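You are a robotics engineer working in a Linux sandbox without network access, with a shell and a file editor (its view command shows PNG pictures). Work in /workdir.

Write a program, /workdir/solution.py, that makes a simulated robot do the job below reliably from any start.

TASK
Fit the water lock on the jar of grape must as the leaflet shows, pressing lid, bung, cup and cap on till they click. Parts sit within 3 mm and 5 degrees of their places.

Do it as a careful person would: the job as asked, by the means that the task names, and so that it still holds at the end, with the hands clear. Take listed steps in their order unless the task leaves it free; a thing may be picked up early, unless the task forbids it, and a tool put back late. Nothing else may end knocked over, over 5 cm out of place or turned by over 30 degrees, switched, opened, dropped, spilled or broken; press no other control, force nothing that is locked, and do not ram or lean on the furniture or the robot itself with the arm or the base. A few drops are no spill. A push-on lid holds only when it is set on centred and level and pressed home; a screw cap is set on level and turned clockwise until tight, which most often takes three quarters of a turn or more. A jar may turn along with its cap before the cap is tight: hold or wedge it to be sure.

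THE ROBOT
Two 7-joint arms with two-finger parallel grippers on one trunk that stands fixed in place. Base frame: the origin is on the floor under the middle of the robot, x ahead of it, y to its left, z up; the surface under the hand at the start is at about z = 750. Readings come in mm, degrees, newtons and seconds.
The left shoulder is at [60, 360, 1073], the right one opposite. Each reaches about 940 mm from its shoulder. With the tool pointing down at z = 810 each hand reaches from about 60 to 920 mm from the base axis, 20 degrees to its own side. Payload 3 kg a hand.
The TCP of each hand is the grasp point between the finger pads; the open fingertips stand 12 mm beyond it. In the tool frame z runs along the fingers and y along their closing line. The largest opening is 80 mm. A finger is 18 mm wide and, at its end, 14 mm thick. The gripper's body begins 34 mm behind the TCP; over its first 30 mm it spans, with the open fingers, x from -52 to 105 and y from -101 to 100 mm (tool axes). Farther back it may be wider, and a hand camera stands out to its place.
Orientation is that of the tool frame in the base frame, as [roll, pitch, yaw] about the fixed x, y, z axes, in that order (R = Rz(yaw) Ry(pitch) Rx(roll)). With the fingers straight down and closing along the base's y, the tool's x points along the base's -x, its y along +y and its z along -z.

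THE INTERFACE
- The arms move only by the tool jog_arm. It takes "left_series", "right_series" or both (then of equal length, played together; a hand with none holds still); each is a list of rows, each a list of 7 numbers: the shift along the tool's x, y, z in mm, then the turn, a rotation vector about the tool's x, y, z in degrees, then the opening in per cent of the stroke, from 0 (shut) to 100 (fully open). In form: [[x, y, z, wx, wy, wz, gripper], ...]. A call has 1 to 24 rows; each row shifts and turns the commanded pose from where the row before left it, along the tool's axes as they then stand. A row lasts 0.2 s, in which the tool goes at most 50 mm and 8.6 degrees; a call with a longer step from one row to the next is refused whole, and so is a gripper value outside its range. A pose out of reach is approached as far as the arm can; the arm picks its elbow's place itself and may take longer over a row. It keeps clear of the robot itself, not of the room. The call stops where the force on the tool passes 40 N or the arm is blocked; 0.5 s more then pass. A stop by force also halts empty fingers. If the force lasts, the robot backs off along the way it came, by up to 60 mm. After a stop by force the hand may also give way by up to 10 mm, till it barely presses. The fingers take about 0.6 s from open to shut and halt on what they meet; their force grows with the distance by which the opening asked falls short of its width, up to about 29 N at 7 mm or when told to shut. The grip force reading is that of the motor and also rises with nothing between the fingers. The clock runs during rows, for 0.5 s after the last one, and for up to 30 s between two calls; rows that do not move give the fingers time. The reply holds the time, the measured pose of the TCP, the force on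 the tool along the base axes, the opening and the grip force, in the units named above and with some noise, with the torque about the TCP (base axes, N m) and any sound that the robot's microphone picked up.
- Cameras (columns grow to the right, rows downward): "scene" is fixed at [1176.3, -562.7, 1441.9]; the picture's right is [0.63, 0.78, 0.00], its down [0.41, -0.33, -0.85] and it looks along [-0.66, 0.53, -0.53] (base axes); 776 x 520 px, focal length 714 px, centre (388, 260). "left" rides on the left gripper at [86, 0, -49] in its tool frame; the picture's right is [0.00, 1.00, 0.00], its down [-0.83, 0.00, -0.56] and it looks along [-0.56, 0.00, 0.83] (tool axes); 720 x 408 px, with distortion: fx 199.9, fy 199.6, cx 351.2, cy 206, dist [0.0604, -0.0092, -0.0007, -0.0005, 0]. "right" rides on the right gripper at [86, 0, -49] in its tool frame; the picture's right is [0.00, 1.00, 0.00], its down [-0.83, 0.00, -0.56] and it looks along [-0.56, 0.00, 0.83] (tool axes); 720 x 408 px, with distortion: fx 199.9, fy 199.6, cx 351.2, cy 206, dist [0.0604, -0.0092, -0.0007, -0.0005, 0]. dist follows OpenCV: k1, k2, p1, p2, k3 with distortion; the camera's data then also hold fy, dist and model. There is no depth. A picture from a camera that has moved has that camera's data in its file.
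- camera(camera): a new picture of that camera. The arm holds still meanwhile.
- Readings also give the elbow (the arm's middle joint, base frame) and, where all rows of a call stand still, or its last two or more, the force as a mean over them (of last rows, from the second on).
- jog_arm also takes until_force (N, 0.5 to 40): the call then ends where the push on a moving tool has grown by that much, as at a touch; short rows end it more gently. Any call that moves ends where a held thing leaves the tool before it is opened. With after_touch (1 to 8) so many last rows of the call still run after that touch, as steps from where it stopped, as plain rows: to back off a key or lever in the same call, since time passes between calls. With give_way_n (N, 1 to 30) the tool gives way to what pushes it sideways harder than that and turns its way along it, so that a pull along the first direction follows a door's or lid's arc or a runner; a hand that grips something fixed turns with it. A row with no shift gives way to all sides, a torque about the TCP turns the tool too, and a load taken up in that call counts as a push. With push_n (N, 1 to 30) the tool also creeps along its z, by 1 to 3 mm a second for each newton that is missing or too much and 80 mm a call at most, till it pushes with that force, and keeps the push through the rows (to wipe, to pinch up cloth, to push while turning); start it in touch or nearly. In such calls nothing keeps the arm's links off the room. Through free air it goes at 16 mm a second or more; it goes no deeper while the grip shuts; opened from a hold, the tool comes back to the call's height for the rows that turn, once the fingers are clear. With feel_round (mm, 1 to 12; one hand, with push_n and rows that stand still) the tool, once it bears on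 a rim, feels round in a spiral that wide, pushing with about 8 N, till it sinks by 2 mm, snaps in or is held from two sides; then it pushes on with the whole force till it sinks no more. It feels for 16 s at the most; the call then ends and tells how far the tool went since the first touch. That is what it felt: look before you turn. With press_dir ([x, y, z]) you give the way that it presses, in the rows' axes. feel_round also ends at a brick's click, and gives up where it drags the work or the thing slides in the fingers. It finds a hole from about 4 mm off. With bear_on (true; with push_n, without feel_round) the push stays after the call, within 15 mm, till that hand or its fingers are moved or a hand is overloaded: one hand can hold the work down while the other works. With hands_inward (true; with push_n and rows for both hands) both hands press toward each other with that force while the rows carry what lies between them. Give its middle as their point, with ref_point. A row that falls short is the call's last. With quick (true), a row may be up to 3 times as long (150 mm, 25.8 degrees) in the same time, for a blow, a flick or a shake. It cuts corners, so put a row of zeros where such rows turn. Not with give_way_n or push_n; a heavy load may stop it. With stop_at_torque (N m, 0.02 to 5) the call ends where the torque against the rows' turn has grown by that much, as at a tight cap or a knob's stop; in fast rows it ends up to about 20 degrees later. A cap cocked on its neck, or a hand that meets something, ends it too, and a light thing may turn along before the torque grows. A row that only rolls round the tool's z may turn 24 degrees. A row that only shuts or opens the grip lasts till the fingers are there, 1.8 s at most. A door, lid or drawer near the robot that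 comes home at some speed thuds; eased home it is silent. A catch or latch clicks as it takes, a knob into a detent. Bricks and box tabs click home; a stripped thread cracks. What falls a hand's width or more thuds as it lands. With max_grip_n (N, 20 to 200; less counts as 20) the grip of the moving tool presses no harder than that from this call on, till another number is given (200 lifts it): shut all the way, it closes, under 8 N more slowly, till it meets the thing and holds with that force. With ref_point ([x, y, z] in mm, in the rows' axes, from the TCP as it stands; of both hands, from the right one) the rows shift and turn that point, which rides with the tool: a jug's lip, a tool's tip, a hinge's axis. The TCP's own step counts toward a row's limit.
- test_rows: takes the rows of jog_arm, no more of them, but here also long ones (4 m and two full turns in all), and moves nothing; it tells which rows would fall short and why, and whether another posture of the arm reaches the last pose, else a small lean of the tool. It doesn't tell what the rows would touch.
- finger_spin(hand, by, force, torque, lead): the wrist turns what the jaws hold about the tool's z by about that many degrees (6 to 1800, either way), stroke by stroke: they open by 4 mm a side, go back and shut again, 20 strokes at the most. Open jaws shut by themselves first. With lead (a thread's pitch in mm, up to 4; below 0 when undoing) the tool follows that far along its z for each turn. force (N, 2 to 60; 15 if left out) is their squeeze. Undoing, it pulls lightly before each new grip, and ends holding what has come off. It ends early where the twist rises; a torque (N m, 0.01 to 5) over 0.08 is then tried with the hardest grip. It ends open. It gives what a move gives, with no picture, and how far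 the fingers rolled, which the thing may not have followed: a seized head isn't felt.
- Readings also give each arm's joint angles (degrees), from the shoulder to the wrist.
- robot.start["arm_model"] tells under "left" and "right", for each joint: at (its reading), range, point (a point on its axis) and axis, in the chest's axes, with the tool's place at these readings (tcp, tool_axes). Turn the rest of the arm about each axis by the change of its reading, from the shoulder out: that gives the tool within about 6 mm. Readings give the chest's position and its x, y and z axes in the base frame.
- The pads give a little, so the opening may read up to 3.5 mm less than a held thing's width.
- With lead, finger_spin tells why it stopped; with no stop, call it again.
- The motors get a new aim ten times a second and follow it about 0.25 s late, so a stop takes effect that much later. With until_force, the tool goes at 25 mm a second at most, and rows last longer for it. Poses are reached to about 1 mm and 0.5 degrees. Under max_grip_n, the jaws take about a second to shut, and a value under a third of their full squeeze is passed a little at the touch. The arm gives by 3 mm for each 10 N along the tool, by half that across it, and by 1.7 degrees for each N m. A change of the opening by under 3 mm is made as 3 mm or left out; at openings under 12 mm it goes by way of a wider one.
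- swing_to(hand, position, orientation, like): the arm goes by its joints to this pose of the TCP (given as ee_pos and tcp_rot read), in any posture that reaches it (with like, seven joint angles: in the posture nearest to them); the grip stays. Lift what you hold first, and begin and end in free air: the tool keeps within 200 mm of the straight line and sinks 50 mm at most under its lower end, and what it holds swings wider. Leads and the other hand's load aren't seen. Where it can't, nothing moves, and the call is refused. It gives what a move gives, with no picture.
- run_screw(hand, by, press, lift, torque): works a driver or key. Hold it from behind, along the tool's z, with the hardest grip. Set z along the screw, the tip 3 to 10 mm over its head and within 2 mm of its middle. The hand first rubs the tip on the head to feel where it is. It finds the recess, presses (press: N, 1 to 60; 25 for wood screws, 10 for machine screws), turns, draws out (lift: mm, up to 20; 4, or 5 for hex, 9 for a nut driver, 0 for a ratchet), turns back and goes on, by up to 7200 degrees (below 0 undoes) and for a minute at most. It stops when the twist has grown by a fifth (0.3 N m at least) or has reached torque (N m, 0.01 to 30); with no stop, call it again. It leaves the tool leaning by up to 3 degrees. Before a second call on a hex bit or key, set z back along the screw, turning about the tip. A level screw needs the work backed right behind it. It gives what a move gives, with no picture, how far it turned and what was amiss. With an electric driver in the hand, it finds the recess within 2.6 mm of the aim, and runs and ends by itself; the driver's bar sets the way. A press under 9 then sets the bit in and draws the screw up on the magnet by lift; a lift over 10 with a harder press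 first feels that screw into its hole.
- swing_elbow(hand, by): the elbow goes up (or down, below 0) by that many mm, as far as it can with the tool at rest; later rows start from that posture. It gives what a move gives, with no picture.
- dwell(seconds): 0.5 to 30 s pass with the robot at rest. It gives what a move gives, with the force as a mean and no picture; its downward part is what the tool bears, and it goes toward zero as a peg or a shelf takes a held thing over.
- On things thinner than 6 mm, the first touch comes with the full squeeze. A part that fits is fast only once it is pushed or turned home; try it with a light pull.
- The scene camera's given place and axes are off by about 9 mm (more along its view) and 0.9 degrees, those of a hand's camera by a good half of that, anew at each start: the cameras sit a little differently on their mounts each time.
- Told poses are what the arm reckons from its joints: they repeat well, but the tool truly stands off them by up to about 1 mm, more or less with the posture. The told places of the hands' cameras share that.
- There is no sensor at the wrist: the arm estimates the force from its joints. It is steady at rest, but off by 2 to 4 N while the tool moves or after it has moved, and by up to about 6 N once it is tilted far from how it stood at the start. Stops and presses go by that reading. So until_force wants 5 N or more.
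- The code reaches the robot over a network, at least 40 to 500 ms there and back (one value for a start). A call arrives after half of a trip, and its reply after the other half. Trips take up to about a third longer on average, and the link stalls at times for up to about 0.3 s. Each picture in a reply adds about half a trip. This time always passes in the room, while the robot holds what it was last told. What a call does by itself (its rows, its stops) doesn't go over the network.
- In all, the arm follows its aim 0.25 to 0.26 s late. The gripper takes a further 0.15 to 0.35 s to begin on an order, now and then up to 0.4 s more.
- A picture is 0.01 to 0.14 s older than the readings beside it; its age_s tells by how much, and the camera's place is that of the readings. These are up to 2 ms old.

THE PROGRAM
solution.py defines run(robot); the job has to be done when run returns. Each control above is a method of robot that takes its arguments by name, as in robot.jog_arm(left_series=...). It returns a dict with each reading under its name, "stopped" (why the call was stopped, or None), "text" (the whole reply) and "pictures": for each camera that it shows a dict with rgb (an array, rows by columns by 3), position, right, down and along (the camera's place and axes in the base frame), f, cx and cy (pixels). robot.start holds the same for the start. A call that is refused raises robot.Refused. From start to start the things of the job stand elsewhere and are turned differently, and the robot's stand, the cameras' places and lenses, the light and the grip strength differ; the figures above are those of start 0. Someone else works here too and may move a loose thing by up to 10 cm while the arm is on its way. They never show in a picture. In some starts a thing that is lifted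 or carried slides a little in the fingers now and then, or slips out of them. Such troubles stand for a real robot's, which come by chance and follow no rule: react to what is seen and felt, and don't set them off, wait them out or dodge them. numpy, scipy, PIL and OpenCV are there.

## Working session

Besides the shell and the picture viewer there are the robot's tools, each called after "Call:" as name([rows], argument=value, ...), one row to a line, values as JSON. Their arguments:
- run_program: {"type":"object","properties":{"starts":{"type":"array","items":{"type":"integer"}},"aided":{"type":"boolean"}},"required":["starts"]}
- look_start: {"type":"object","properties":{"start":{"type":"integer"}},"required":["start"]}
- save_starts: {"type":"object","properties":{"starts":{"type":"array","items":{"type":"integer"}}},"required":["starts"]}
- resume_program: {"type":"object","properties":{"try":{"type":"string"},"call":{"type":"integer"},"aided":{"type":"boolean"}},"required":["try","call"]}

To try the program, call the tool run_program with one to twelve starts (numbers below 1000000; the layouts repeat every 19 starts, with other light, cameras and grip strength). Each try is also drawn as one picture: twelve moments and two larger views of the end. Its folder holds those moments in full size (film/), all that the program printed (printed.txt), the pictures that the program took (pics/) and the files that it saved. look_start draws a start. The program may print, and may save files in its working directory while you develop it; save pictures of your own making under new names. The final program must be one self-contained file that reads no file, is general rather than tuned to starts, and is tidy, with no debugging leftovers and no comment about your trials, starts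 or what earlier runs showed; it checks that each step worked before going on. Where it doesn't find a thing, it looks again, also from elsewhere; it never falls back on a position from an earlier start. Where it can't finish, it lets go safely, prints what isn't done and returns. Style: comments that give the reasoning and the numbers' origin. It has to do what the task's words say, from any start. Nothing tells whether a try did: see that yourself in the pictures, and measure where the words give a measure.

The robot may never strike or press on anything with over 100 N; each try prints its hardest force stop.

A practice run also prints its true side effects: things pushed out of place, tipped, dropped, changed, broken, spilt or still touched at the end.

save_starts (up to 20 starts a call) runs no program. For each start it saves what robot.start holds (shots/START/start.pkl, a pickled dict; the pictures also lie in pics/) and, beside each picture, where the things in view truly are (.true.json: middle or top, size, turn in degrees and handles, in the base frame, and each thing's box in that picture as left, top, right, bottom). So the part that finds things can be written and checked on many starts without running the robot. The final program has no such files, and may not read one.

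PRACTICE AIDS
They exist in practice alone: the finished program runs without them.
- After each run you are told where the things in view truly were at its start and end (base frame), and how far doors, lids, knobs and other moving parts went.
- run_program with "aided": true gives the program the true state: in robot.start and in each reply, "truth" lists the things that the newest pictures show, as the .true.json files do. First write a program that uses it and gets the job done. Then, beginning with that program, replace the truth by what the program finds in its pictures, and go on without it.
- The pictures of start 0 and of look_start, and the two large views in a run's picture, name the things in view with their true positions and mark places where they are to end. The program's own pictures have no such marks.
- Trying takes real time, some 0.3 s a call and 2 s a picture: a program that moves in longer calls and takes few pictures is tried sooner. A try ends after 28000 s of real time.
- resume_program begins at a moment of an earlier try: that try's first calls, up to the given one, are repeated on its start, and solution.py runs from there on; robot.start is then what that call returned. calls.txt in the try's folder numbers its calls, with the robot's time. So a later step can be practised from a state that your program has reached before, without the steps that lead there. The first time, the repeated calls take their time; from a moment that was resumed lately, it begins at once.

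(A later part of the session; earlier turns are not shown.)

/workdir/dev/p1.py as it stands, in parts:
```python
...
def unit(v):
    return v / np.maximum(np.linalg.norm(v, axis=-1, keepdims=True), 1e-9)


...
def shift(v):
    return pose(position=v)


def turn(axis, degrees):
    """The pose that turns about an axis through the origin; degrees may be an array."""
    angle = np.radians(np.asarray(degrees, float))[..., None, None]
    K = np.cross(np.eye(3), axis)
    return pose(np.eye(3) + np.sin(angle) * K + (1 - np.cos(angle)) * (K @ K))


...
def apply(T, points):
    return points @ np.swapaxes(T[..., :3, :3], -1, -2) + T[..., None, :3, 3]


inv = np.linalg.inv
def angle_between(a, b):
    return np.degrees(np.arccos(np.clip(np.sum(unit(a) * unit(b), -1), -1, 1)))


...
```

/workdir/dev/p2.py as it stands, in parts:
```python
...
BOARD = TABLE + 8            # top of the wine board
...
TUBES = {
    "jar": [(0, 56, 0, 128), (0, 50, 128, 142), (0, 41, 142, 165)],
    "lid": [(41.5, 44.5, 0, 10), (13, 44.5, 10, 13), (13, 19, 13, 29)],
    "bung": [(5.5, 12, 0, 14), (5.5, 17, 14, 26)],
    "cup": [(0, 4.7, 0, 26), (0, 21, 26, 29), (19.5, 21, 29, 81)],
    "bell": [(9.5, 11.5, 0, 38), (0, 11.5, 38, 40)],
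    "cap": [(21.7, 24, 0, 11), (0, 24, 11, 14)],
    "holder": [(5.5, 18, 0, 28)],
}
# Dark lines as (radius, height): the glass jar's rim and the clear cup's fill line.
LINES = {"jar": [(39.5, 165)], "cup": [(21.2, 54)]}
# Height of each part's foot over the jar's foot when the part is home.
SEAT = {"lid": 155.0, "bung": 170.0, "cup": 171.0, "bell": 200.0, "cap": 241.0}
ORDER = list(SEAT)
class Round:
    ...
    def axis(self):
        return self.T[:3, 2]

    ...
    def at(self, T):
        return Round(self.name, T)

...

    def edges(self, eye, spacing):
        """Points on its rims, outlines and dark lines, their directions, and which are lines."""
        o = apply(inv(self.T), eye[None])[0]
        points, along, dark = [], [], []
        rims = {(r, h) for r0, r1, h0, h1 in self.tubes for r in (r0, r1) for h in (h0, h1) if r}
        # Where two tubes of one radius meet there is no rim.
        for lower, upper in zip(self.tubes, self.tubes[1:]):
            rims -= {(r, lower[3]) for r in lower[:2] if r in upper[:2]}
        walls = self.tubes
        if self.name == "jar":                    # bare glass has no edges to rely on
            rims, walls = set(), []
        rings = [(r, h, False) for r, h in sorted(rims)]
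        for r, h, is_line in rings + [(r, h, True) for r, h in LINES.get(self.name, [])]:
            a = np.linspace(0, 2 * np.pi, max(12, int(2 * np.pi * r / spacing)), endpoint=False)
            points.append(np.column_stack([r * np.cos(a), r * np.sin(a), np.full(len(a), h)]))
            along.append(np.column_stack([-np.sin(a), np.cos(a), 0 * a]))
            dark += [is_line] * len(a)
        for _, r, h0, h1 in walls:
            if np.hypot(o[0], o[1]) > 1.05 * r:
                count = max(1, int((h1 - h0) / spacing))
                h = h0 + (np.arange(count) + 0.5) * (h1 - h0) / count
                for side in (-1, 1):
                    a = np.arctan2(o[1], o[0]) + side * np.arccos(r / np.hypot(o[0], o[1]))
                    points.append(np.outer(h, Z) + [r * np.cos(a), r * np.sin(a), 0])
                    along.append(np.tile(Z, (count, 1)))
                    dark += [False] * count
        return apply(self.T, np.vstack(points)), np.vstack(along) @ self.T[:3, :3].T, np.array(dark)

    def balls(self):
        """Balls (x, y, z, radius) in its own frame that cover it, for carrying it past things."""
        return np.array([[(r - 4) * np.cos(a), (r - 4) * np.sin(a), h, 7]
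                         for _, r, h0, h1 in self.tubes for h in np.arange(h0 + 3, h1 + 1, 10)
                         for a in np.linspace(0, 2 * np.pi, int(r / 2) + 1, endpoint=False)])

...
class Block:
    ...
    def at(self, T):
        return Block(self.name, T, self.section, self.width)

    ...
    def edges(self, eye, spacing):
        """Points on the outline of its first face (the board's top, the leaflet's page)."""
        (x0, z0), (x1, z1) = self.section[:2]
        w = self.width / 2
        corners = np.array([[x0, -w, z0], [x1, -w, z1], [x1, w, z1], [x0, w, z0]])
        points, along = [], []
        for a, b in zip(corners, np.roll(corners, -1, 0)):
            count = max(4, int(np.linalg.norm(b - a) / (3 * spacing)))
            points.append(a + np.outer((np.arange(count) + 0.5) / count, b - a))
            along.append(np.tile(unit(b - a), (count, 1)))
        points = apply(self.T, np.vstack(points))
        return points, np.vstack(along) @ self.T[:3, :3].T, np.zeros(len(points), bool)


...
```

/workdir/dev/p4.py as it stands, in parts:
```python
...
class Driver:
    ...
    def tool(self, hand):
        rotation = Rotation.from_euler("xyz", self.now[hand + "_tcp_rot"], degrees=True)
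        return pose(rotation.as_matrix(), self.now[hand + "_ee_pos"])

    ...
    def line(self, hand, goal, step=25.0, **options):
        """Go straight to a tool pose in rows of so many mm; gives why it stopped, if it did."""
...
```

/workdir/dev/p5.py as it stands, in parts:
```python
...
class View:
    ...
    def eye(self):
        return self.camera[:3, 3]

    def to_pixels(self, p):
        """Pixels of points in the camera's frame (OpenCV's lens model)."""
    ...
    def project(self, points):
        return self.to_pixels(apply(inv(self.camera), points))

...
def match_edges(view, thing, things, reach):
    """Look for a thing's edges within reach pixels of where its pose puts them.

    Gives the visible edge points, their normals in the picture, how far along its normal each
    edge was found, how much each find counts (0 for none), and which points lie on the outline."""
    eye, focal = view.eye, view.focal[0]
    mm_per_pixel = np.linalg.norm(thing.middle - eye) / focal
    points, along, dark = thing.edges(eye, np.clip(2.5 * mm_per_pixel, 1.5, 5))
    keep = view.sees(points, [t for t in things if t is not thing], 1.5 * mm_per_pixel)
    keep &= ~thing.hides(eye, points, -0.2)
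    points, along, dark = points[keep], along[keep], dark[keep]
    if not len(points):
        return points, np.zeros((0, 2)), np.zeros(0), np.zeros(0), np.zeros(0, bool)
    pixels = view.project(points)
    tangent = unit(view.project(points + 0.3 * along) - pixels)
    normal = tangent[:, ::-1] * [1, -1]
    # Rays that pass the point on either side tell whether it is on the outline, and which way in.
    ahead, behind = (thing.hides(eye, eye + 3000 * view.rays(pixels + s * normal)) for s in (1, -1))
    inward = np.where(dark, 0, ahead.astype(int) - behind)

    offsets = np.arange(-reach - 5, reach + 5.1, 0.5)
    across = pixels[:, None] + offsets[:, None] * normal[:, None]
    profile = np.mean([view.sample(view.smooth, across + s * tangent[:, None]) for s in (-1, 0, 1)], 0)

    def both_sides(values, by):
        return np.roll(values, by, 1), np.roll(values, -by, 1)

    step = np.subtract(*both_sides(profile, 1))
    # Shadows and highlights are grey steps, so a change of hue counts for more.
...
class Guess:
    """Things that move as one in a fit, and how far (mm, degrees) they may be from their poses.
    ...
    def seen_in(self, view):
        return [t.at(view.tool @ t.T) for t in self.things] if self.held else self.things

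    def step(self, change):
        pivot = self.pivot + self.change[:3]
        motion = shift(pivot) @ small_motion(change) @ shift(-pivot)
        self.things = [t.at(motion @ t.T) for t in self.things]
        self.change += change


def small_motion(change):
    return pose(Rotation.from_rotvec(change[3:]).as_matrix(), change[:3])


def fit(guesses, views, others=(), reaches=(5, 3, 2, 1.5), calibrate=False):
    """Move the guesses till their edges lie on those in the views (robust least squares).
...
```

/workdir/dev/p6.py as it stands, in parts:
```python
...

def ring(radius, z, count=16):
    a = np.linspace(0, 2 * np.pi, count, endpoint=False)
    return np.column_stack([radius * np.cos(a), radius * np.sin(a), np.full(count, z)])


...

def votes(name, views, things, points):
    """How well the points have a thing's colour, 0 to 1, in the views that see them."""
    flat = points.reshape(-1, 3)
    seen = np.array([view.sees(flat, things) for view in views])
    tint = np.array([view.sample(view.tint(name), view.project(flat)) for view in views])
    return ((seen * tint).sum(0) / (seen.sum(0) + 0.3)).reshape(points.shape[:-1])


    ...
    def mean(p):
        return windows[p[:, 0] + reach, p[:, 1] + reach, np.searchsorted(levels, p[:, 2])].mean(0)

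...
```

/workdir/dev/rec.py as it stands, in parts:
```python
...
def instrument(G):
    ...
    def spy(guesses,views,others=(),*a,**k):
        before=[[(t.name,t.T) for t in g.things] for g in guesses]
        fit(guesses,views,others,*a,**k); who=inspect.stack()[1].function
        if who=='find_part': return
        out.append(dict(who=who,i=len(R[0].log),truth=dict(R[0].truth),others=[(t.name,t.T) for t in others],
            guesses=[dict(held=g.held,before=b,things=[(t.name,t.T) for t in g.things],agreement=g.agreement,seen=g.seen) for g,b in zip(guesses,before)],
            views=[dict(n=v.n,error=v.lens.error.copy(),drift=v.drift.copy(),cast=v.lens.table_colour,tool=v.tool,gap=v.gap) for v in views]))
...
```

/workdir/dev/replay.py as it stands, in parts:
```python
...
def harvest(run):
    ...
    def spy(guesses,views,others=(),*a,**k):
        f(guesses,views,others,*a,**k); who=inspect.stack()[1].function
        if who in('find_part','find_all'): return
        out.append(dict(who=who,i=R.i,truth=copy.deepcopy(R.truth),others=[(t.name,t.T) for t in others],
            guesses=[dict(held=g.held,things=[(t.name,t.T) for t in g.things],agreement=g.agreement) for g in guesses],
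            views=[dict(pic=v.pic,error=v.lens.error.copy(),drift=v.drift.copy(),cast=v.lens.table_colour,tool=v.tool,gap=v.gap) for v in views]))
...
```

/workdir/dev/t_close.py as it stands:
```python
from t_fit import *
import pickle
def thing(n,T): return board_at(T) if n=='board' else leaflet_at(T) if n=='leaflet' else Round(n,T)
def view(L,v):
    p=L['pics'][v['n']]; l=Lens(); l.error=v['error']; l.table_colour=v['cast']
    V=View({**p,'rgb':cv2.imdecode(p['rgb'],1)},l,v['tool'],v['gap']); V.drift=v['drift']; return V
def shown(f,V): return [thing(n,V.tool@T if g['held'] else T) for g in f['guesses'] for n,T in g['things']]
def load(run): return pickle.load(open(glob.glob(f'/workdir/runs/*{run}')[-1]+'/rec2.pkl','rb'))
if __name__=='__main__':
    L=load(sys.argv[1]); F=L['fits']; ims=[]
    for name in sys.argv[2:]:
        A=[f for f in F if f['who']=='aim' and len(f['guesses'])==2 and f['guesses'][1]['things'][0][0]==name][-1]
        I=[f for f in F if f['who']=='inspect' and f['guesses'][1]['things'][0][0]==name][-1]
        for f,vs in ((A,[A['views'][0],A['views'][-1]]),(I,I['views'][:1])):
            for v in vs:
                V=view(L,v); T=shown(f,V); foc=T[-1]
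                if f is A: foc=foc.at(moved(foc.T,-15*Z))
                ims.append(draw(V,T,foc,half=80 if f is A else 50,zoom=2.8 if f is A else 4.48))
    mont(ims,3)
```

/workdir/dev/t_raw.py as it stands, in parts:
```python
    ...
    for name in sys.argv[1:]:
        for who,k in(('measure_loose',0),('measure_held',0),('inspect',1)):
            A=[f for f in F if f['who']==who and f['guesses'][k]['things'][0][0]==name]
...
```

View /workdir/dev/v.png

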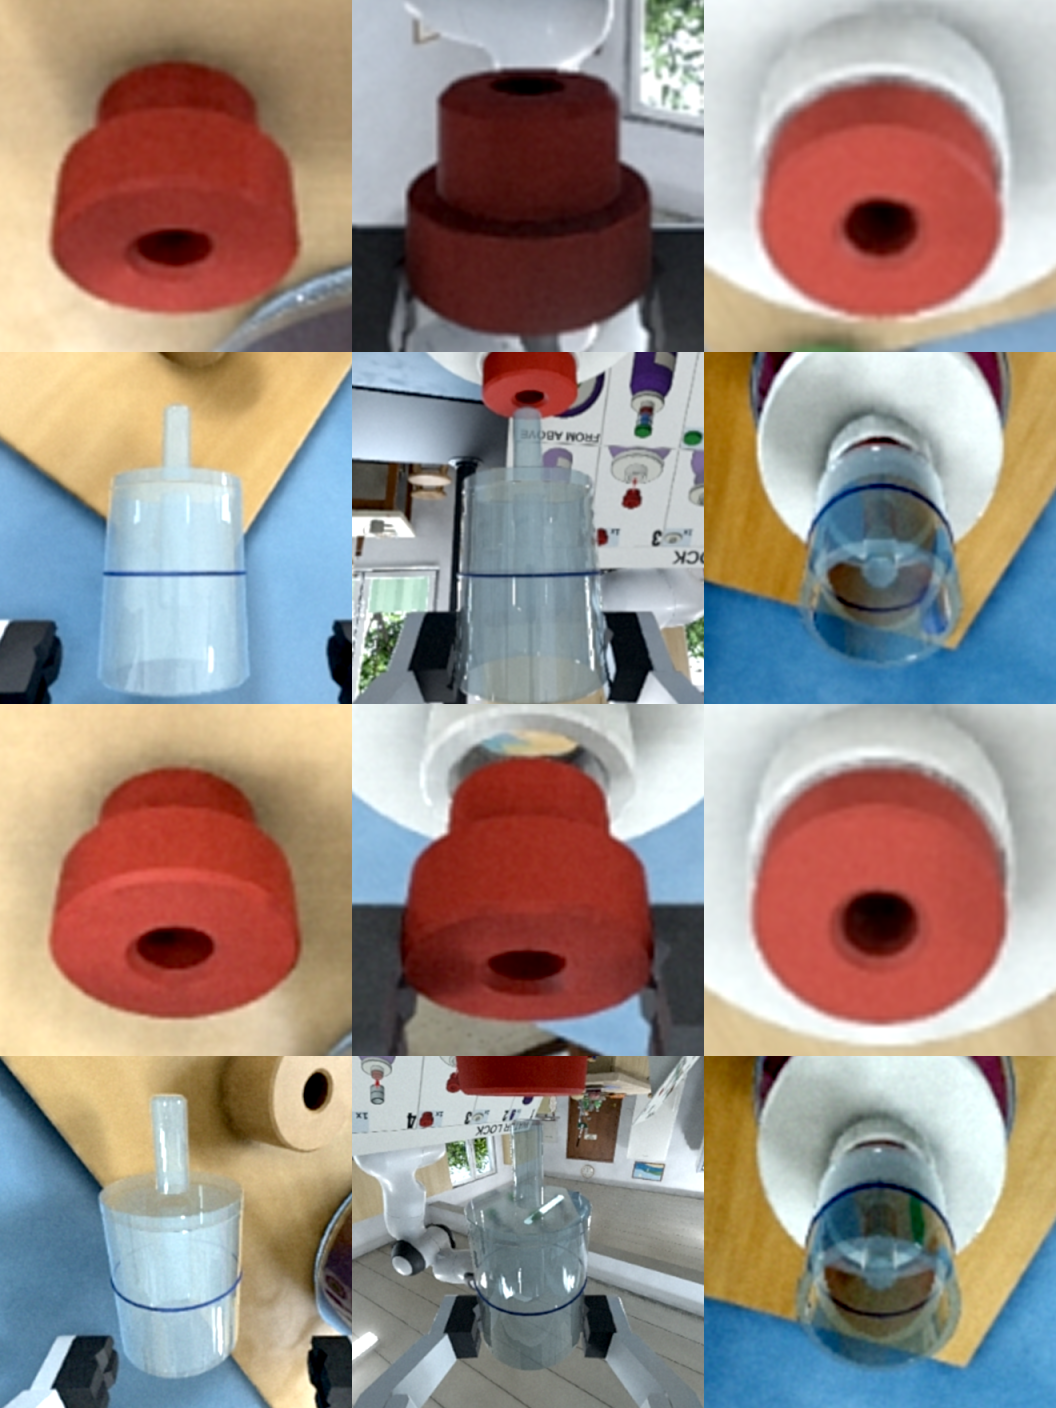

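```bash
cd /workdir/dev; cat > t_shape.py <<'P'
from t_close import *
from scipy import sparse
from scipy.sparse.linalg import spsolve
runs=sys.argv[1:]
items=[]; G=[]; lenses=[]; views=[]
for run in runs:
    L=load(run); F=L['fits']; lens={}; VV={}
    for f in F:
        if f['who']=='aim' and len(f['guesses'])==2:
            for v in f['views']: lens[L['pics'][v['n']]['cam']]=v
    LL={}
    def getview(v):
        if v['n'] not in VV:
            V=view(L,v); c=L['pics'][v['n']]['cam']
            if c not in LL: LL[c]=V.lens; V.lens.total=np.zeros(6); lenses.append(V.lens)
            V.lens=LL[c]; V.drift=np.eye(4); V.total=np.zeros(6); VV[v['n']]=V; views.append(V)
        return VV[v['n']]
    for i,f in enumerate(F):
        nxt=F[i+1] if i+1<len(F) else None
        if f['who']=='find_all' and len(f['guesses'])>2: use=True
        elif f['who']=='inspect': use=f['guesses'][1]['agreement']>0.4 and not(run.endswith('40') and f['guesses'][1]['things'][0][0]=='bell')
        elif f['who']=='aim' and len(f['guesses'])==2 and len(f['views'])>=2 and (nxt is None or nxt['who'] not in('measure_held','aim')): use=True
        else: use=False
        if use:
            gs=[]
            for g in f['guesses']:
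                T=[thing(n,t) for n,t in g['things']]; n=T[0].name
                if g['held'] and g['agreement']<0.5: continue
                if n=='jar' and len(T)>1:      # each fitted part has its own height
                    for t in T[1:]: gs.append(Guess([t],(3,3,3),0.3))
                    continue
                gs.append(Guess(T,(3,0.3,3),(0.3,4,0.3),True) if g['held'] else Guess(T,(5,5,0.3),(.1,.1,3)) if n in('jar','board') else Guess(T,3,2))
            items.append([gs,[getview(v) for v in f['views']],[thing(*o) for o in f['others']],f['who']])
    # close looks join the survey of that part
    for i,f in enumerate(F):
        if f['who']=='measure_loose' and i+1<len(F) and F[i+1]['who']=='measure_held':
            fs=[x for x in F[i-2:i+1] if x['who']=='measure_loose']
            g=Guess([thing(*f['guesses'][0]['things'][0])],(3,3,1),2)
            items.append([[g],[getview(x['views'][0]) for x in fs],[thing(*o) for o in f['others']],'loose'])
G=[g for it in items for g in it[0]]
def params():
    P=[]
    for n,T in TUBES.items():
        if n in('holder',): continue
        vals={('r',r) for t in T for r in t[:2] if r}|{('h',h) for t in T for h in t[2:] if h}
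        if n=='jar': vals=set()
        for r,h in LINES.get(n,[]): vals|={('r',r),('h',h)}
        P+=[(n,*v) for v in sorted(vals)]
    return P
P0=params(); P=list(P0); tot=np.zeros(len(P))
blocks=G+lenses+views; at={id(b):6*i for i,b in enumerate(blocks)}; N=6*len(blocks)+len(P)
prior=sparse.block_diag([g.information for g in G]+[np.diag(1/np.r_[6,6,10,np.radians([1]*3)]**2)]*len(lenses)+[np.diag(np.repeat([1/0.4,1/np.radians(0.06)],3)**2)]*len(views)+[np.eye(len(P))/2**2]).tocsr()
for reach in (4,4,3,3,2,2,2,1.5,1.5,1.5):
    rows=[];M=[];W=[]; cnt=np.zeros(len(P)); agree={}
    for gs,vs,others,who in items:
        for V in vs:
            sh=[g.seen_in(V) for g in gs]; things=[*others,*itertools.chain(*sh)]; tc=inv(V.camera)
            for g,ts in zip(gs,sh):
                for t in ts:
                    if t.name=='leaflet': continue
                    pts,nrm,fd,w,o=match_edges(V,t,things,reach)
                    if not len(pts): continue
                    agree.setdefault(t.name,[]).append([o.sum(),np.sum(o*w*(abs(fd)<0.7)),(~o).sum(),np.sum(~o*(w>0.2)*(abs(fd)<0.7))])
                    p=apply(tc,pts); sl=np.column_stack([np.sum((V.to_pixels(p+.1*a)-V.to_pixels(p))*nrm,1)/.1 for a in(X,Y,Z)])
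                    fr=tc@V.tool if g.held else tc; own=sl@fr[:3,:3]; lev=apply(inv(fr),p)-g.pivot-g.change[:3]
                    oc=-np.hstack([sl,np.cross(p,sl)])
                    cols=[np.arange(6)+at[id(g)],np.arange(6)+at[id(V.lens)],np.arange(6)+at[id(V)]]; vals=[np.hstack([own,np.cross(lev,own)]),oc,oc*(not g.held)]
                    if isinstance(t,Round):
                        q=apply(inv(t.T),pts); r=np.hypot(q[:,0],q[:,1]); s=sl@(tc@t.T)[:3,:3]
                        for k,(n,kind,val) in enumerate(P):
                            if n==t.name:
                                m=abs((r if kind=='r' else q[:,2])-val)<1e-4
                                cols.append([6*len(blocks)+k]); vals.append((m*(np.sum(s[:,:2]*q[:,:2],1)/r if kind=='r' else s[:,2]))[:,None]); cnt[k]+=np.sum(m*w)
                    cols=np.concatenate(cols); vals=np.hstack(vals)
                    rows.append(sparse.csr_matrix((vals.ravel(),np.tile(cols,len(p)),np.arange(len(p)+1)*len(cols)),(len(p),N))); M.append(fd); W.append(w)
    J=sparse.vstack(rows).tocsr(); M=np.concatenate(M); W=np.concatenate(W)
    total=np.concatenate([g.change for g in G]+[b.total for b in lenses+views]+[tot]); ch=np.zeros(N)
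    for sc in np.geomspace(reach,max(.4,reach/4),4):
        w=W/(1+((M-J@ch)/sc)**2)**1.5; A=(prior+J.T@sparse.diags(w)@J).tocsc(); ch=spsolve(A,J.T@(w*M)-prior@total)
    for g in G: g.step(ch[at[id(g)]:][:6])
    for l in lenses: c=ch[at[id(l)]:][:6]; l.error=l.error@small_motion(c); l.total+=c
    for l in views: c=ch[at[id(l)]:][:6]; l.drift=l.drift@small_motion(c); l.total+=c
    d=ch[-len(P):]; tot+=d; new={p:p[2]+x for p,x in zip(P,d)}
    for n in TUBES:
        TUBES[n]=[tuple(new.get((n,'rrhh'[i],v),v) for i,v in enumerate(t)) for t in TUBES[n]]
        if n in LINES: LINES[n]=[tuple(new.get((n,'rh'[i],v),v) for i,v in enumerate(t)) for t in LINES[n]]
    P=[(*p[:2],new[p]) for p in P]
    for g in G: g.things=[t.at(t.T) for t in g.things]
for p0,p,c in zip(P0,P,cnt): print(p0,round(p[2],2),int(c))
print({k:(round(a[1]/a[0],2),round(a[3]/max(a[2],1),2)) for k,a in ((k,np.sum(a,0)) for k,a in agree.items())})
print([l.total[:3].round(1) for l in lenses])
for n in ORDER: print(n,np.round([g.things[0].T[2,3]-BOARD for it in items if it[3]=='inspect' for g in it[0] if g.things[0].name==n],1))
P
time python t_shape.py 012_start38 012_start40 012_start45
```

```text
('jar', 'h', 165) 165.91 1015
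('jar', 'r', 39.5) 38.86 1015
('lid', 'h', 10) 8.87 345
('lid', 'h', 13) 11.38 11695
('lid', 'h', 29) 28.83 3134
('lid', 'r', 13) 13.74 1804
('lid', 'r', 19) 18.14 3098
('lid', 'r', 41.5) 41.5 0
('lid', 'r', 44.5) 44.54 17659
('bung', 'h', 14) 13.37 685
('bung', 'h', 26) 24.29 1723
('bung', 'r', 5.5) 5.07 316
('bung', 'r', 12) 12.55 655
('bung', 'r', 17) 16.96 2449
('cup', 'h', 26) 25.22 2047
('cup', 'h', 29) 27.98 1473
('cup', 'h', 54) 52.97 2727
('cup', 'h', 81) 79.3 3018
('cup', 'r', 4.7) 4.21 1923
('cup', 'r', 19.5) 20.88 2993
('cup', 'r', 21) 20.69 5039
('cup', 'r', 21.2) 20.84 2727
('bell', 'h', 38) 40.12 241
('bell', 'h', 40) 39.7 1278
('bell', 'r', 9.5) 10.41 809
('bell', 'r', 11.5) 11.19 4324
('cap', 'h', 11) 11.0 0
('cap', 'h', 14) 12.88 3414
('cap', 'r', 21.7) 21.7 0
('cap', 'r', 24) 23.98 5015
{'jar': (np.float64(0.91), np.float64(0.0)), 'board': (np.float64(0.99), np.float64(0.99)), 'lid': (np.float64(0.86), np.float64(0.5)), 'cup': (np.float64(0.48), np.float64(0.57)), 'bell': (np.float64(0.83), np.float64(0.75)), 'cap': (np.float64(0.94), np.float64(0.67)), 'bung': (np.float64(0.92), np.float64(0.6))}
[array([0. , 1.7, 0.7]), array([-0.2,  1.8,  0.8]), array([-0.4,  1.9,  1. ]), array([0.1, 2. , 1.1]), array([-0.8,  2.2,  0.7]), array([0.4, 2.6, 0.6])]
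lid [156.3 156.2 156.2 156.2 156.6 156.1 156.1 155.6 155.6 156.4]
bung [171.6 170.  169.8 170.3 171.6 169.8 169.9]
cup [172.8 173.2 172.3 172.2 172.2]
bell [201.1]
cap [242.1 241.7]
real	0m35.251s
user	0m32.211s
sys	0m3.181s
```

```bash
cd /workdir/dev; python - <<'P'
s=open('t_shape.py').read()
s=s.replace("items.append([gs,[getview(v) for v in f['views']],[thing(*o) for o in f['others']],f['who']])","items.append([gs,[getview(v) for v in f['views']],[thing(*o) for o in f['others']],f['who']]); TR.append((run,f['truth']))")
s=s.replace("[thing(*o) for o in f['others']],'loose'])","[thing(*o) for o in f['others']],'loose']); TR.append((run,f['truth']))")
s=s.replace("items=[];","TR=[]; items=[];")
s=s.replace("for reach in (4,4,","""def report():
    out={}
    for (gs,vs,o,who),(run,tr) in zip(items,TR):
        for g in gs:
            t=g.seen_in(vs[-1])[0]
            if t.name in ORDER and t.name in tr:
                e=t.middle-tr[t.name]['centre']
                if g.held: out.setdefault(('held',t.name),[]).append(np.r_[e@vs[-1].tool[:3,:3],angle_between(t.axis,Z),tr[t.name]['tilt']].round(1))
                elif who in('loose','inspect') and abs(e).max()<5: out.setdefault((who,t.name),[]).append(e)
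    for k,v in sorted(out.items()): print(k,*(v if k[0]=='held' else [np.mean(v,0).round(1),np.std(v,0).round(1),len(v)]))
report()
for reach in (4,4,""")
s+="report()\n"
open('t_shape.py','w').write(s)
P
python t_shape.py 012_start38 012_start40 012_start45 | grep -v "^('[a-z]*', '[rh]'"
```

```text
('held', 'bell') [0.6 1.6 0.2 0.2 2. ] [-2.8 -0.2  1.9  0.6  1. ]
('held', 'bung') [-17.9   1.2  12.1   1.5  12. ]
('held', 'cap') [ 1.1  1.7 -2.2  0.1  1. ] [ 0.2  0.8 -2.1  0.1  0. ]
('held', 'cup') [ 0.2 -0.1 -1.9  0.8  1. ]
('held', 'lid') [ 0.8  0.  -1.8  0.6  1. ]
('inspect', 'bell') [-1.2  0.  -2.4] [0. 0. 0.] 1
('inspect', 'bung') [ 0.1  0.6 -0.4] [1.  0.7 0.7] 7
('inspect', 'cap') [ 0.8  0.9 -0.1] [0.2 0.7 0. ] 2
('inspect', 'cup') [0.6 0.5 0.1] [1.  0.9 0.7] 5
('inspect', 'lid') [-0.4  0.5 -1. ] [1.3 0.7 0.7] 10
('loose', 'bell') [-0.2  0.2  0.2] [0.1 1.2 0.5] 3
('loose', 'bung') [-1.2  0.2  0.1] [0.4 0.5 0.6] 5
('loose', 'cap') [0.6 0.7 0.8] [1.1 0.2 0.3] 2
('loose', 'cup') [0.2 1.  0.7] [1.  0.5 0. ] 2
('loose', 'lid') [-1.2  1.4  1. ] [0.8 1.3 0.3] 3
{'jar': (np.float64(0.91), np.float64(0.0)), 'board': (np.float64(0.99), np.float64(0.99)), 'lid': (np.float64(0.86), np.float64(0.5)), 'cup': (np.float64(0.48), np.float64(0.57)), 'bell': (np.float64(0.83), np.float64(0.75)), 'cap': (np.float64(0.94), np.float64(0.67)), 'bung': (np.float64(0.92), np.float64(0.6))}
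[array([0. , 1.7, 0.7]), array([-0.2,  1.8,  0.8]), array([-0.4,  1.9,  1. ]), array([0.1, 2. , 1.1]), array([-0.8,  2.2,  0.7]), array([0.4, 2.6, 0.6])]
lid [156.3 156.2 156.2 156.2 156.6 156.1 156.1 155.6 155.6 156.4]
bung [171.6 170.  169.8 170.3 171.6 169.8 169.9]
cup [172.8 173.2 172.3 172.2 172.2]
bell [201.1]
cap [242.1 241.7]
('held', 'bell') [ 1.7  1.5 -1.   0.4  2. ] [-1.6 -0.4  1.3  0.6  1. ]
('held', 'bung') [-18.3   1.   11.4   2.7  12. ]
('held', 'cap') [ 0.5  1.3 -2.   1.5  1. ] [-0.1  0.4 -1.3  1.1  0. ]
('held', 'cup') [ 0.6 -0.3 -3.   1.1  1. ]
('held', 'lid') [-1.   0.  -1.9  0.8  1. ]
('inspect', 'bell') [-1.4 -0.1  0.2] [0. 0. 0.] 1
('inspect', 'bung') [ 0.1  0.6 -0.4] [1.  0.7 0.8] 7
('inspect', 'cap') [0.3 0.6 0.4] [0.  0.8 0.2] 2
('inspect', 'cup') [0.2 0.6 1.2] [0.8 0.7 0.4] 5
('inspect', 'lid') [-0.3  0.6  0.5] [0.9 0.5 0.3] 10
('loose', 'bell') [-0.3  0.4  1.1] [1.1 0.5 1.4] 3
('loose', 'bung') [-0.9  0.9  0.6] [0.3 0.4 0.4] 5
('loose', 'cap') [0.6 0.1 0.7] [0.7 0.5 0.1] 2
('loose', 'cup') [-0.5  1.   1.2] [0.5 1.5 0.1] 2
('loose', 'lid') [-0.7  0.6  1.6] [0.1 0.2 0.2] 3
```

```bash
cd /workdir/dev; python - <<'P'
s=open('p2.py').read()
a=s.index('    def edges(self, eye, spacing):\n        """Points on its rims'); b=s.index('    def balls(self):')
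s=s[:a]+'''    def corners(self):
        """The convex corners of its profile: radius, height, and which way each faces in both."""
        def solid(r, h):
            return any(r0 < r < r1 and h0 < h < h1 for r0, r1, h0, h1 in self.tubes)

        return [(r, h, out, up) for r0, r1, h0, h1 in self.tubes
                for r, out in ((r0, -1), (r1, 1)) for h, up in ((h0, -1), (h1, 1))
                if r and not solid(r - 0.01 * out, h + 0.01 * up)]

    def edges(self, eye, spacing):
        """Points on its rims, walls' outlines and dark lines; for each its direction, the shift
        to where its bevelled edge shows, and whether it is a dark line."""
        o = apply(inv(self.T), eye[None])[0]
        bare_glass = self.name == "jar"           # it has no edges to rely on
        rings = [(r, h, 0, 0) for r, h in LINES.get(self.name, [])]
        found = []
        for r, h, out, up in rings + ([] if bare_glass else self.corners()):
            radial = ring(1, 0, max(12, int(2 * np.pi * r / spacing)))
            points, along = r * radial + h * Z, np.cross(Z, radial)
            # The line of sight passes a corner where it leaves both faces on the same side.
            normal = unit(np.cross(points - o, along))
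            a, b = out * np.sum(normal * radial, 1), up * normal[:, 2]
            cut = BEVEL[self.name] * (a * b > 0) * np.sign(a) * np.minimum(np.abs(a), np.abs(b))
            found.append((points, along, -cut[:, None] * normal, np.full(len(a), out == 0)))
        for _, r, h0, h1 in [] if bare_glass else self.tubes:
            if np.hypot(o[0], o[1]) > 1.05 * r:
                count = max(1, int((h1 - h0) / spacing))
                h = h0 + (np.arange(count) + 0.5) * (h1 - h0) / count
                for side in (-1, 1):
                    a = np.arctan2(o[1], o[0]) + side * np.arccos(r / np.hypot(o[0], o[1]))
                    found.append((np.outer(h, Z) + [r * np.cos(a), r * np.sin(a), 0],
                                  np.tile(Z, (count, 1)), np.zeros((count, 3)), np.zeros(count, bool)))
        points, along, inset, dark = map(np.concatenate, zip(*found))
        return apply(self.T, points), along @ self.T[:3, :3].T, inset @ self.T[:3, :3].T, dark

'''+s[b:]
s=s.replace("return points, np.vstack(along) @ self.T[:3, :3].T, np.zeros(len(points), bool)","return points, np.vstack(along) @ self.T[:3, :3].T, 0 * points, np.zeros(len(points), bool)")
s=s.replace("# Height of each part's foot","BEVEL = dict.fromkeys(TUBES, 0.8)\n# Height of each part's foot")
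s=s.replace('"bung": [(5.5, 12, 0, 14), (5.5, 17, 14, 26)]','"bung": [(5, 12.5, 0, 14), (5, 17, 14, 26)]').replace("(0, 4.7, 0, 26)","(0, 4.3, 0, 26)")
open('p2.py','w').write(s)
s=open('p6.py').read()
a=s.index('def ring('); b=s.index('def votes(')
open('p1.py','a').write(s[a:b].rstrip()+'\n'); open('p6.py','w').write(s[:a]+s[b:])
s=open('p5.py').read()
s=s.replace("points, along, dark = thing.edges(","points, along, inset, dark = thing.edges(")
s=s.replace("points, along, dark = points[keep], along[keep], dark[keep]","points, along, inset, dark = points[keep], along[keep], inset[keep], dark[keep]")
s=s.replace("""    offsets = np.arange(-reach - 5""","""    pixels = view.project(points + inset)
    offsets = np.arange(-reach - 5""")
open('p5.py','w').write(s)
s=open('t_shape.py').read()
s=s.replace("        P+=[(n,*v) for v in sorted(vals)]","        P+=[(n,*v) for v in sorted(vals)]+[(n,'b',BEVEL[n])]*(n!='jar')")
s=s.replace("""                            if n==t.name:
""","""                            if n==t.name and kind=='b':
                                e=t.edges(V.eye,np.clip(2.5*np.linalg.norm(t.middle-V.eye)/V.focal[0],1.5,5)); ix=np.linalg.norm(pts[:,None]-e[0],axis=2).argmin(1)
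                                cols.append([6*len(blocks)+k]); vals.append(np.sum(sl@tc[:3,:3]*e[2][ix],1)[:,None]/val)
                            elif n==t.name:
""")
s=s.replace("    P=[(*p[:2],new[p]) for p in P]","    BEVEL.update({p[0]:v for p,v in new.items() if p[1]=='b'})\n    P=[(*p[:2],new[p]) for p in P]")
s=s.replace("np.eye(len(P))/2**2","np.diag([1/0.05**2 if p[1]=='h' and p[2] in (29,26,81,40,14) and p[:1]+p[2:] not in(('bung',14),('cup',26),('cup',29)) else 1/4 for p in P])")
s=s.replace("len(f['views'])>=2 and (nxt is None or nxt['who'] not in('measure_held','aim'))","(nxt is None or nxt['who'] not in('measure_held','aim'))")
s=s.replace("if g['held'] and g['agreement']<0.5: continue","if g['held'] and np.linalg.norm(T[0].at(f['views'][-1]['tool']@T[0].T).middle-f['truth'][n]['centre'])>6: continue")
s=s.replace("report()\nfor reach","for reach")
open('t_shape.py','w').write(s)
P
tail -15 p1.py; python t_shape.py 012_start38 012_start40 012_start45 | tr '\n' ';'
```

```text
def gap_between(A, B):
    """How far two poses lie apart: (mm, degrees)."""
    return (np.linalg.norm(A[:3, 3] - B[:3, 3]),
            np.degrees(Rotation.from_matrix(A[:3, :3].T @ B[:3, :3]).magnitude()))


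def ring(radius, z, count=16):
    a = np.linspace(0, 2 * np.pi, count, endpoint=False)
    return np.column_stack([radius * np.cos(a), radius * np.sin(a), np.full(count, z)])


def disc(radius, z):
    return np.vstack([ring(radius * k / 3, z, 6 * k) for k in (1, 2, 3)])
('jar', 'h', 165) 166.08 1013;('jar', 'r', 39.5) 38.86 1013;('lid', 'h', 10) 9.98 312;('lid', 'h', 13) 12.37 11141;('lid', 'h', 29) 28.93 3417;('lid', 'r', 13) 12.83 1718;('lid', 'r', 19) 19.1 2504;('lid', 'r', 41.5) 41.5 0;('lid', 'r', 44.5) 44.59 18492;('lid', 'b', 0.8) 0.64 0;('bung', 'h', 14) 13.58 658;('bung', 'h', 26) 25.97 1748;('bung', 'r', 5) 4.82 316;('bung', 'r', 12.5) 12.57 700;('bung', 'r', 17) 17.04 2547;('bung', 'b', 0.8) 1.05 0;('cup', 'h', 26) 26.01 1947;('cup', 'h', 29) 29.0 0;('cup', 'h', 54) 54.1 2741;('cup', 'h', 81) 80.91 5606;('cup', 'r', 4.3) 4.17 1816;('cup', 'r', 19.5) 20.37 2788;('cup', 'r', 21) 20.64 7739;('cup', 'r', 21.2) 20.79 2741;('cup', 'b', 0.8) 0.62 0;('bell', 'h', 38) 38.0 0;('bell', 'h', 40) 40.02 1328;('bell', 'r', 9.5) 9.71 503;('bell', 'r', 11.5) 11.19 4387;('bell', 'b', 0.8) 1.01 0;('cap', 'h', 11) 11.0 0;('cap', 'h', 14) 13.98 3418;('cap', 'r', 21.7) 21.7 0;('cap', 'r', 24) 24.05 4952;('cap', 'b', 0.8) 0.81 0;{'jar': (np.float64(0.91), np.float64(0.0)), 'board': (np.float64(0.99), np.float64(0.99)), 'lid': (np.float64(0.86), np.float64(0.52)), 'cup': (np.float64(0.55), np.float64(0.42)), 'bell': (np.float64(0.89), np.float64(0.73)), 'cap': (np.float64(0.93), np.float64(0.67)), 'bung': (np.float64(0.93), np.float64(0.61))};[array([0. , 2. , 0.4]), array([-0.2,  2.1,  0.7]), array([-0.2,  2.2,  0.8]), array([0.1, 2.3, 1. ]), array([-0.7,  2.2,  0.6]), array([0.4, 2.6, 0.6])];lid [155.8 155.8 156.  156.  156.3 155.6 155.8 155.3 155.3 155.7];bung [171.  170.  169.8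 170.3 170.9 169.8 169.9];cup [172.4 173.1 171.4 171.3 171.2];bell [202.1];cap [241.9 241.4];('held', 'bell') [ 1.7  1.5 -1.5  4.2  2. ] [-1.5 -0.4  1.   1.   1. ];('held', 'bung') [-1.4  1.2  0.4  4.   5. ] [-1.9  1.2  0.8  1.1  3. ] [-1.3  1.5  0.5  0.4  3. ];('held', 'cap') [ 0.3  1.3 -2.   1.6  1. ] [ 0.1  0.5 -1.7  0.4  0. ];('held', 'cup') [ 0.8 -0.4 -2.5  0.7  1. ] [ 0.4  1.4 -2.3  0.3  0. ];('held', 'lid') [ 0.8  1.3 -1.6  6.5  7. ] [-1.1  0.  -1.7  0.3  1. ] [-1.4 -0.2 -0.2  8.2 11. ];('inspect', 'bell') [-1.4 -0.1  1.1] [0. 0. 0.] 1;('inspect', 'bung') [0.1 0.6 0.2] [1.  0.7 0.5] 7;('inspect', 'cap') [0.3 0.7 0.6] [0.1 0.8 0.3] 2;('inspect', 'cup') [0.2 0.6 1.3] [0.9 0.7 0.7] 5;('inspect', 'lid') [-0.3  0.6  0.2] [0.9 0.5 0.3] 10;('loose', 'bell') [-0.9 -0.1  1.7] [0.6 0.8 0.8] 3;('loose', 'bung') [-1.   0.9  0.6] [0.4 0.4 0.4] 5;('loose', 'cap') [0.6 0.1 0.8] [0.7 0.6 0.1] 2;('loose', 'cup') [-0.6  0.9  1. ] [0.6 1.3 0.5] 2;('loose', 'lid') [-0.6  0.6  1.2] [0.  0.2 0.2] 3;
```

```bash
cd /workdir/dev; python - <<'P'
import pickle,glob,re
for run in ('012_start38','012_start40','012_start45'):
    L=pickle.load(open(f'/workdir/runs/{run}/rec2.pkl','rb'))
    for i,(n,kw,tag,d) in enumerate(L['log']):
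        h=[l for l in d['text'].splitlines() if l.startswith('heard')]
        if h or 'push_n' in kw:
            hand='left' if 'left_series' in kw else 'right'
            print(run[-2:],i,n,{k:v for k,v in kw.items() if k in('push_n','until_force')},d[hand+'_ee_pos'],d[hand+'_wrist_force'],d[hand+'_finger_gap'],h,d['stopped'])
L=pickle.load(open(f'/workdir/runs/012_start38/rec2.pkl','rb'))
print([d['text'] for n,kw,t,d in L['log'] if 'push_n' in kw][-1])
P
ls ../runs/012_start38
```

```text
38 59 jog_arm {'push_n': 16} [568.7, 26.2, 941.4] [-5.5, -6.9, 15.5] 36.3 ['heard: snap'] None
38 107 jog_arm {'push_n': 16} [559.0, 20.3, 976.8] [-1.7, -1.3, 14.8] 25.5 [] None
38 108 jog_arm {'push_n': 24} [559.9, 20.9, 976.0] [-0.8, -1.6, 23.1] 25.6 [] None
38 109 jog_arm {'push_n': 30} [560.5, 21.6, 975.9] [0.0, -0.1, 29.7] 25.5 [] None
38 110 jog_arm {} [560.7, 21.9, 976.4] [-1.6, -0.5, 0.1] 42.9 ['heard: thud'] None
38 238 jog_arm {'push_n': 16} [574.4, 21.9, 966.4] [-2.5, 3.1, 7.4] 32.7 [] None
38 239 jog_arm {'push_n': 24} [574.6, 23.0, 960.1] [-7.0, 2.0, 22.4] 32.7 ['heard: snap'] None
38 290 jog_arm {'push_n': 16} [574.6, 25.8, 1007.0] [0.5, -3.6, 15.8] 41.0 [] None
38 291 jog_arm {'push_n': 24} [574.3, 25.9, 1006.0] [-3.5, -2.2, 23.6] 41.0 ['heard: snap'] None
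38 388 jog_arm {'push_n': 16} [572.3, 23.8, 1014.1] [-1.0, -0.4, 15.3] 47.3 ['heard: snap, pop'] None
38 389 jog_arm {} [572.3, 23.6, 1014.0] [0.6, -2.8, 1.0] 57.4 ['heard: snap'] None
40 59 jog_arm {'push_n': 16} [671.4, -26.4, 941.6] [-2.6, -4.1, 16.2] 36.9 ['heard: snap'] None
40 106 jog_arm {'push_n': 16} [669.4, -25.6, 960.6] [-0.7, 0.8, 16.4] 33.0 [] None
40 107 jog_arm {'push_n': 24} [669.7, -25.3, 959.6] [-1.0, -0.5, 22.6] 33.0 ['heard: snap'] None
40 161 jog_arm {'push_n': 16} [676.3, -16.5, 1009.6] [1.0, 2.2, 4.4] 40.8 [] None
40 162 jog_arm {'push_n': 24} [676.0, -17.0, 1003.5] [-2.4, 5.1, 23.2] 40.8 ['heard: snap'] None
40 323 jog_arm {'push_n': 16} [672.1, -25.9, 1015.4] [-4.3, 2.0, 16.4] 47.3 ['heard: snap'] None
45 62 jog_arm {'push_n': 16} [681.4, -24.5, 941.0] [-0.1, -1.0, 16.2] 36.3 ['heard: snap'] None
45 109 jog_arm {'push_n': 16} [678.9, -23.8, 966.4] [5.3, 2.4, 14.2] 33.0 [] None
45 110 jog_arm {'push_n': 24} [679.9, -22.6, 959.9] [8.7, 3.0, 22.1] 33.2 [] None
45 111 jog_arm {'push_n': 30} [679.6, -23.4, 954.5] [2.3, -0.6, 29.6] 33.2 [] None
time_s: 553.6
left_ee_pos: [572.3, 23.8, 1014.1]
left_tcp_rot: [179.8, 2.4, 150.0]
left_wrist_force: [-1.0, -0.4, 15.3]
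left_mean force: [-0.15, -0.3, 10.62]
left_torque: [0.18, 0.11, 0.18]
left_finger_gap: 47.3
left_finger_force: 43.6
left_joint angles: [33.1, 13.1, 0.2, 110.7, -0.5, 53.9, 3.7]
left_elbow: [187.0, 277.0, 1362.0]
right_ee_pos: [507.9, -470.4, 1179.5]
right_tcp_rot: [-179.8, 0.1, -179.9]
right_wrist_force: [-1.2, -0.8, -0.1]
right_mean force: [-1.25, -0.79, -0.09]
right_torque: [0.1, -0.02, 0.05]
right_finger_gap: 79.4
right_finger_force: 0.0
right_joint angles: [-13.2, -18.0, -0.5, 122.1, -0.4, 75.9, -13.7]
right_elbow: [41.1, -356.1, 1399.0]
left joints allow a turn about the tool's z of: [220.0, -120.0]
chest position: [-0.1, 0.2, 1073.0]
chest axes: [[1.0, 0.0, 0.0003], [0.0, 1.0, -0.0001], [-0.0003, 0.0001, 1.0]]
heard: snap, pop
calls.txt
film
film.png
pics
printed.txt
rec2.pkl
solution.py
```

```bash
cd /workdir/dev; python - <<'P'
s=open('p2.py').read()
a=s.index('    "lid": [(41.5'); b=s.index('    "holder"')
s=s[:a]+'''    "lid": [(41.5, 44.6, 0, 10), (13, 44.6, 10, 12.5), (13, 19, 12.5, 29)],
    "bung": [(4.9, 12.55, 0, 13.7), (4.9, 17, 13.7, 26)],
    "cup": [(0, 4.2, 0, 26), (0, 20.7, 26, 29), (19.5, 20.7, 29, 81)],
    "bell": [(9.7, 11.25, 0, 38), (0, 11.25, 38, 40)],
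    "cap": [(21.7, 24, 0, 11), (0, 24, 11, 14)],
'''+s[b:]
s=s.replace('''LINES = {"jar": [(39.5, 165)], "cup": [(21.2, 54)]}''','''LINES = {"jar": [(38.9, 165.5)], "cup": [(20.8, 54)]}''')
s=s.replace("BEVEL = dict.fromkeys(TUBES, 0.8)\n","BEVEL = 0.8                  # the parts' edges are broken by about this much\n").replace("BEVEL[self.name]","BEVEL")
open('p2.py','w').write(s)
P
cat > t_held.py <<'P'
from t_close import *
def held_guess(part): return Guess([part], (2.5, 0.3, 2.5), (0.3, 4, 0.3), held=True)
rng=np.random.default_rng(0)
for run in sys.argv[1:]:
    L=load(run); F=L['fits']; seen=set(); anchor=None
    for i,f in enumerate(F):
        if f['who']=='measure_held' and f['views'][0]['n'] not in seen:
            seen.add(f['views'][0]['n']); V=view(L,f['views'][0]); n=f['guesses'][0]['things'][0][0]
            first=F[i-1]['who']=='measure_loose'
            if first: anchor=thing(*f['guesses'][0]['before'][0])
            elif F[i+1]['who']=='aim' and len(F[i+2]['views'])!=3: continue
            tr=f['truth'][n]
            def err(t):
                w=t.at(V.tool@t.T); return f"{((w.middle-tr['centre'])@V.tool[:3,:3]).round(1)} p{np.degrees(np.arctan2(*t.axis[::2])-np.arctan2(*anchor.axis[::2]))%360-360*(np.degrees(np.arctan2(*t.axis[::2])-np.arctan2(*anchor.axis[::2]))%360>180):.1f}"
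            g=Guess([anchor],0.3,0.5,held=True); fit([g],[V],reaches=(3,2,1.5))
            base=anchor.at(shift([3,0,4])@turn(Y,6)@anchor.T)
            gs=[held_guess(base.at(shift([x,0,z])@turn(Y,p)@base.T)) for x in(-5,0,5) for z in(-6,0,6) for p in(-10,0,10)]
            for h in gs: fit([h],[V],reaches=(6,4,3,2,1.5))
            h=max(gs,key=lambda g:g.agreement)
            print(run[-2:],n.ljust(4),'pick' if first else 'aim ','anchor',err(anchor).ljust(24),'tight',err(g.things[0]).ljust(24),round(g.agreement,2),'loose',err(h.things[0]).ljust(24),round(h.agreement,2),int(h.seen))
P
time python t_held.py 012_start38 012_start40 012_start45
```

```text
38 lid  pick anchor [ 1.9 -0.2 -0.2] p0.0    tight [ 2.1 -0.2 -0.3] p-0.6   0.29 loose [-3.5 -0.5  7.3] p-6.4   0.76 183
38 bung pick anchor [-0.1  1.4 -0.1] p0.0    tight [-0.4  1.4 -0.4] p-0.1   0.33 loose [-6.6  1.4  3.2] p-2.9   0.45 62
38 bung aim  anchor [ 1.6  1.5 -4. ] p0.0    tight [ 1.7  1.5 -3.9] p-0.0   0.17 loose [-3.6  1.6  1.7] p-3.6   0.37 70
38 bung aim  anchor [ 2.4  1.6 -4.4] p0.0    tight [ 2.4  1.7 -4.3] p-0.0   0.19 loose [-2.7  1.7  1.3] p-3.6   0.37 70
38 bung pick anchor [ 1.4  2.  -0.7] p0.0    tight [ 1.2  2.  -0.9] p0.0    0.24 loose [-5.7  2.1  5.2] p1.0    0.53 47
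38 bung aim  anchor [-0.2  0.5 -2.6] p0.0    tight [-0.2  0.5 -2.7] p0.0    0.22 loose [-7.1  0.6  5.6] p0.6    0.53 51
38 bung pick anchor [-2.3  0.1 -1.5] p0.0    tight [-2.2  0.1 -1.5] p-0.1   0.13 loose [-5.8  0.   3. ] p12.9   0.44 73
38 bung aim  anchor [-2.7  1.8  0.6] p0.0    tight [-2.7  1.8  0.6] p0.0    0.13 loose [-5.4  1.8  4.7] p9.0    0.45 77
38 bung aim  anchor [-2.4  1.   0.8] p0.0    tight [-2.   0.9  1.4] p-0.2   0.57 loose [-3.4  0.8  2.8] p6.7    0.63 79
38 cup  pick anchor [-1.9 -1.  -2.4] p0.0    tight [-1.3 -0.7 -1.3] p-0.6   0.43 loose [-0.4 -0.8 -1.4] p0.4    0.72 182
38 cup  aim  anchor [-0.3 -1.  -2.8] p0.0    tight [ 0.3 -0.5 -2.4] p-0.7   0.57 loose [ 1.6 -0.2 -3. ] p0.1    0.64 182
38 bell pick anchor [-0.1  2.  -0.2] p0.0    tight [ 0.   2.  -0.2] p0.1    0.8 loose [ 0.3  2.  -1.2] p2.6    0.97 67
38 bell aim  anchor [1.3 1.8 0.5] p0.0       tight [1.2 1.6 0.3] p-0.1      0.81 loose [ 3.   1.6 -1.8] p-2.1   1.0 67
38 cap  pick anchor [-1.9 -1.  -1.8] p0.0    tight [-1.8 -0.6 -1.8] p-0.5   0.66 loose [-0.9  0.  -1.7] p-2.0   1.0 77
38 cap  aim  anchor [-0.4  0.1 -2.1] p0.0    tight [-0.3  0.4 -2. ] p-0.3   0.48 loose [ 1.7  1.1 -2.3] p-1.7   0.93 78
40 lid  pick anchor [ 1.7  0.4 -0.2] p0.0    tight [ 1.7  1.1 -1.2] p-0.8   1.0 loose [ 1.8  1.1 -1.3] p-1.0   1.0 158
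40 lid  aim  anchor [ 0.9 -0.8 -0.7] p0.0    tight [ 0.7 -0.1 -1.2] p0.0    0.67 loose [ 1.  -0.  -2.4] p-1.0   0.97 159
40 bung pick anchor [-0.3 -0.8  0.4] p0.0    tight [-0.6 -0.9  0. ] p-0.1   0.42 loose [-8.6 -0.6  5.7] p-8.8   0.64 67
40 cup  pick anchor [2.4 1.1 0.4] p0.0       tight [ 2.4  1.2 -0.8] p0.4    0.6 loose [ 2.8  1.2 -1.2] p0.7    0.61 181
40 cup  aim  anchor [ 1.8  0.8 -0.7] p0.0    tight [ 1.4  1.  -1.5] p0.2    0.32 loose [ 2.7  1.  -2.4] p1.0    0.38 181
40 cup  aim  anchor [ 1.6  1.5 -0.6] p0.0    tight [ 1.4  1.6 -1. ] p-0.3   0.25 loose [ 1.6  1.7 -2. ] p1.0    0.38 181
40 bell pick anchor [-0.  -0.4  0.3] p0.0    tight [-0.2  0.   0.3] p0.1    0.57 loose [ 1.   0.4 -1.9] p4.9    0.89 70
40 bell aim  anchor [-1.4 -0.1  0.1] p0.0    tight [-1.5  0.3  0. ] p0.0    0.53 loose [-0.1  0.7 -2.5] p5.8    0.85 69
40 bell pick anchor [-1.3 -1.1  0.6] p0.0    tight [-0.8 -1.1  0.7] p-0.1   0.65 loose [ 0.7 -0.7 -1.4] p-0.4   0.99 70
40 bell aim  anchor [-1.3 -0.3  1.5] p0.0    tight [-1.3 -0.1  1.4] p0.0    0.55 loose [-0.4  0.3 -0.6] p14.6   0.78 94
40 cap  pick anchor [ 1.5  0.7 -0.7] p0.0    tight [ 1.3  1.1 -1.2] p-0.4   0.9 loose [ 1.8  1.1 -1.7] p-0.1   0.9 82
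40 cap  aim  anchor [ 0.9  0.1 -0.5] p0.0    tight [ 0.4  0.5 -1.4] p-0.8   0.93 loose [ 0.4  0.6 -1.5] p-1.0   0.94 81
45 lid  pick anchor [ 2.4 -1.2 -0.2] p0.0    tight [ 2.3 -1.1 -0.5] p-0.2   0.22 loose [-1.8 -0.2  6.1] p-8.3   0.71 188
45 bung pick anchor [2.  0.8 0.8] p0.0       tight [1.9 1.  0.8] p-0.0      0.56 loose [-0.2  0.9  2.4] p-2.8   0.74 53
real	0m11.730s
user	0m11.751s
sys	0m0.108s
```

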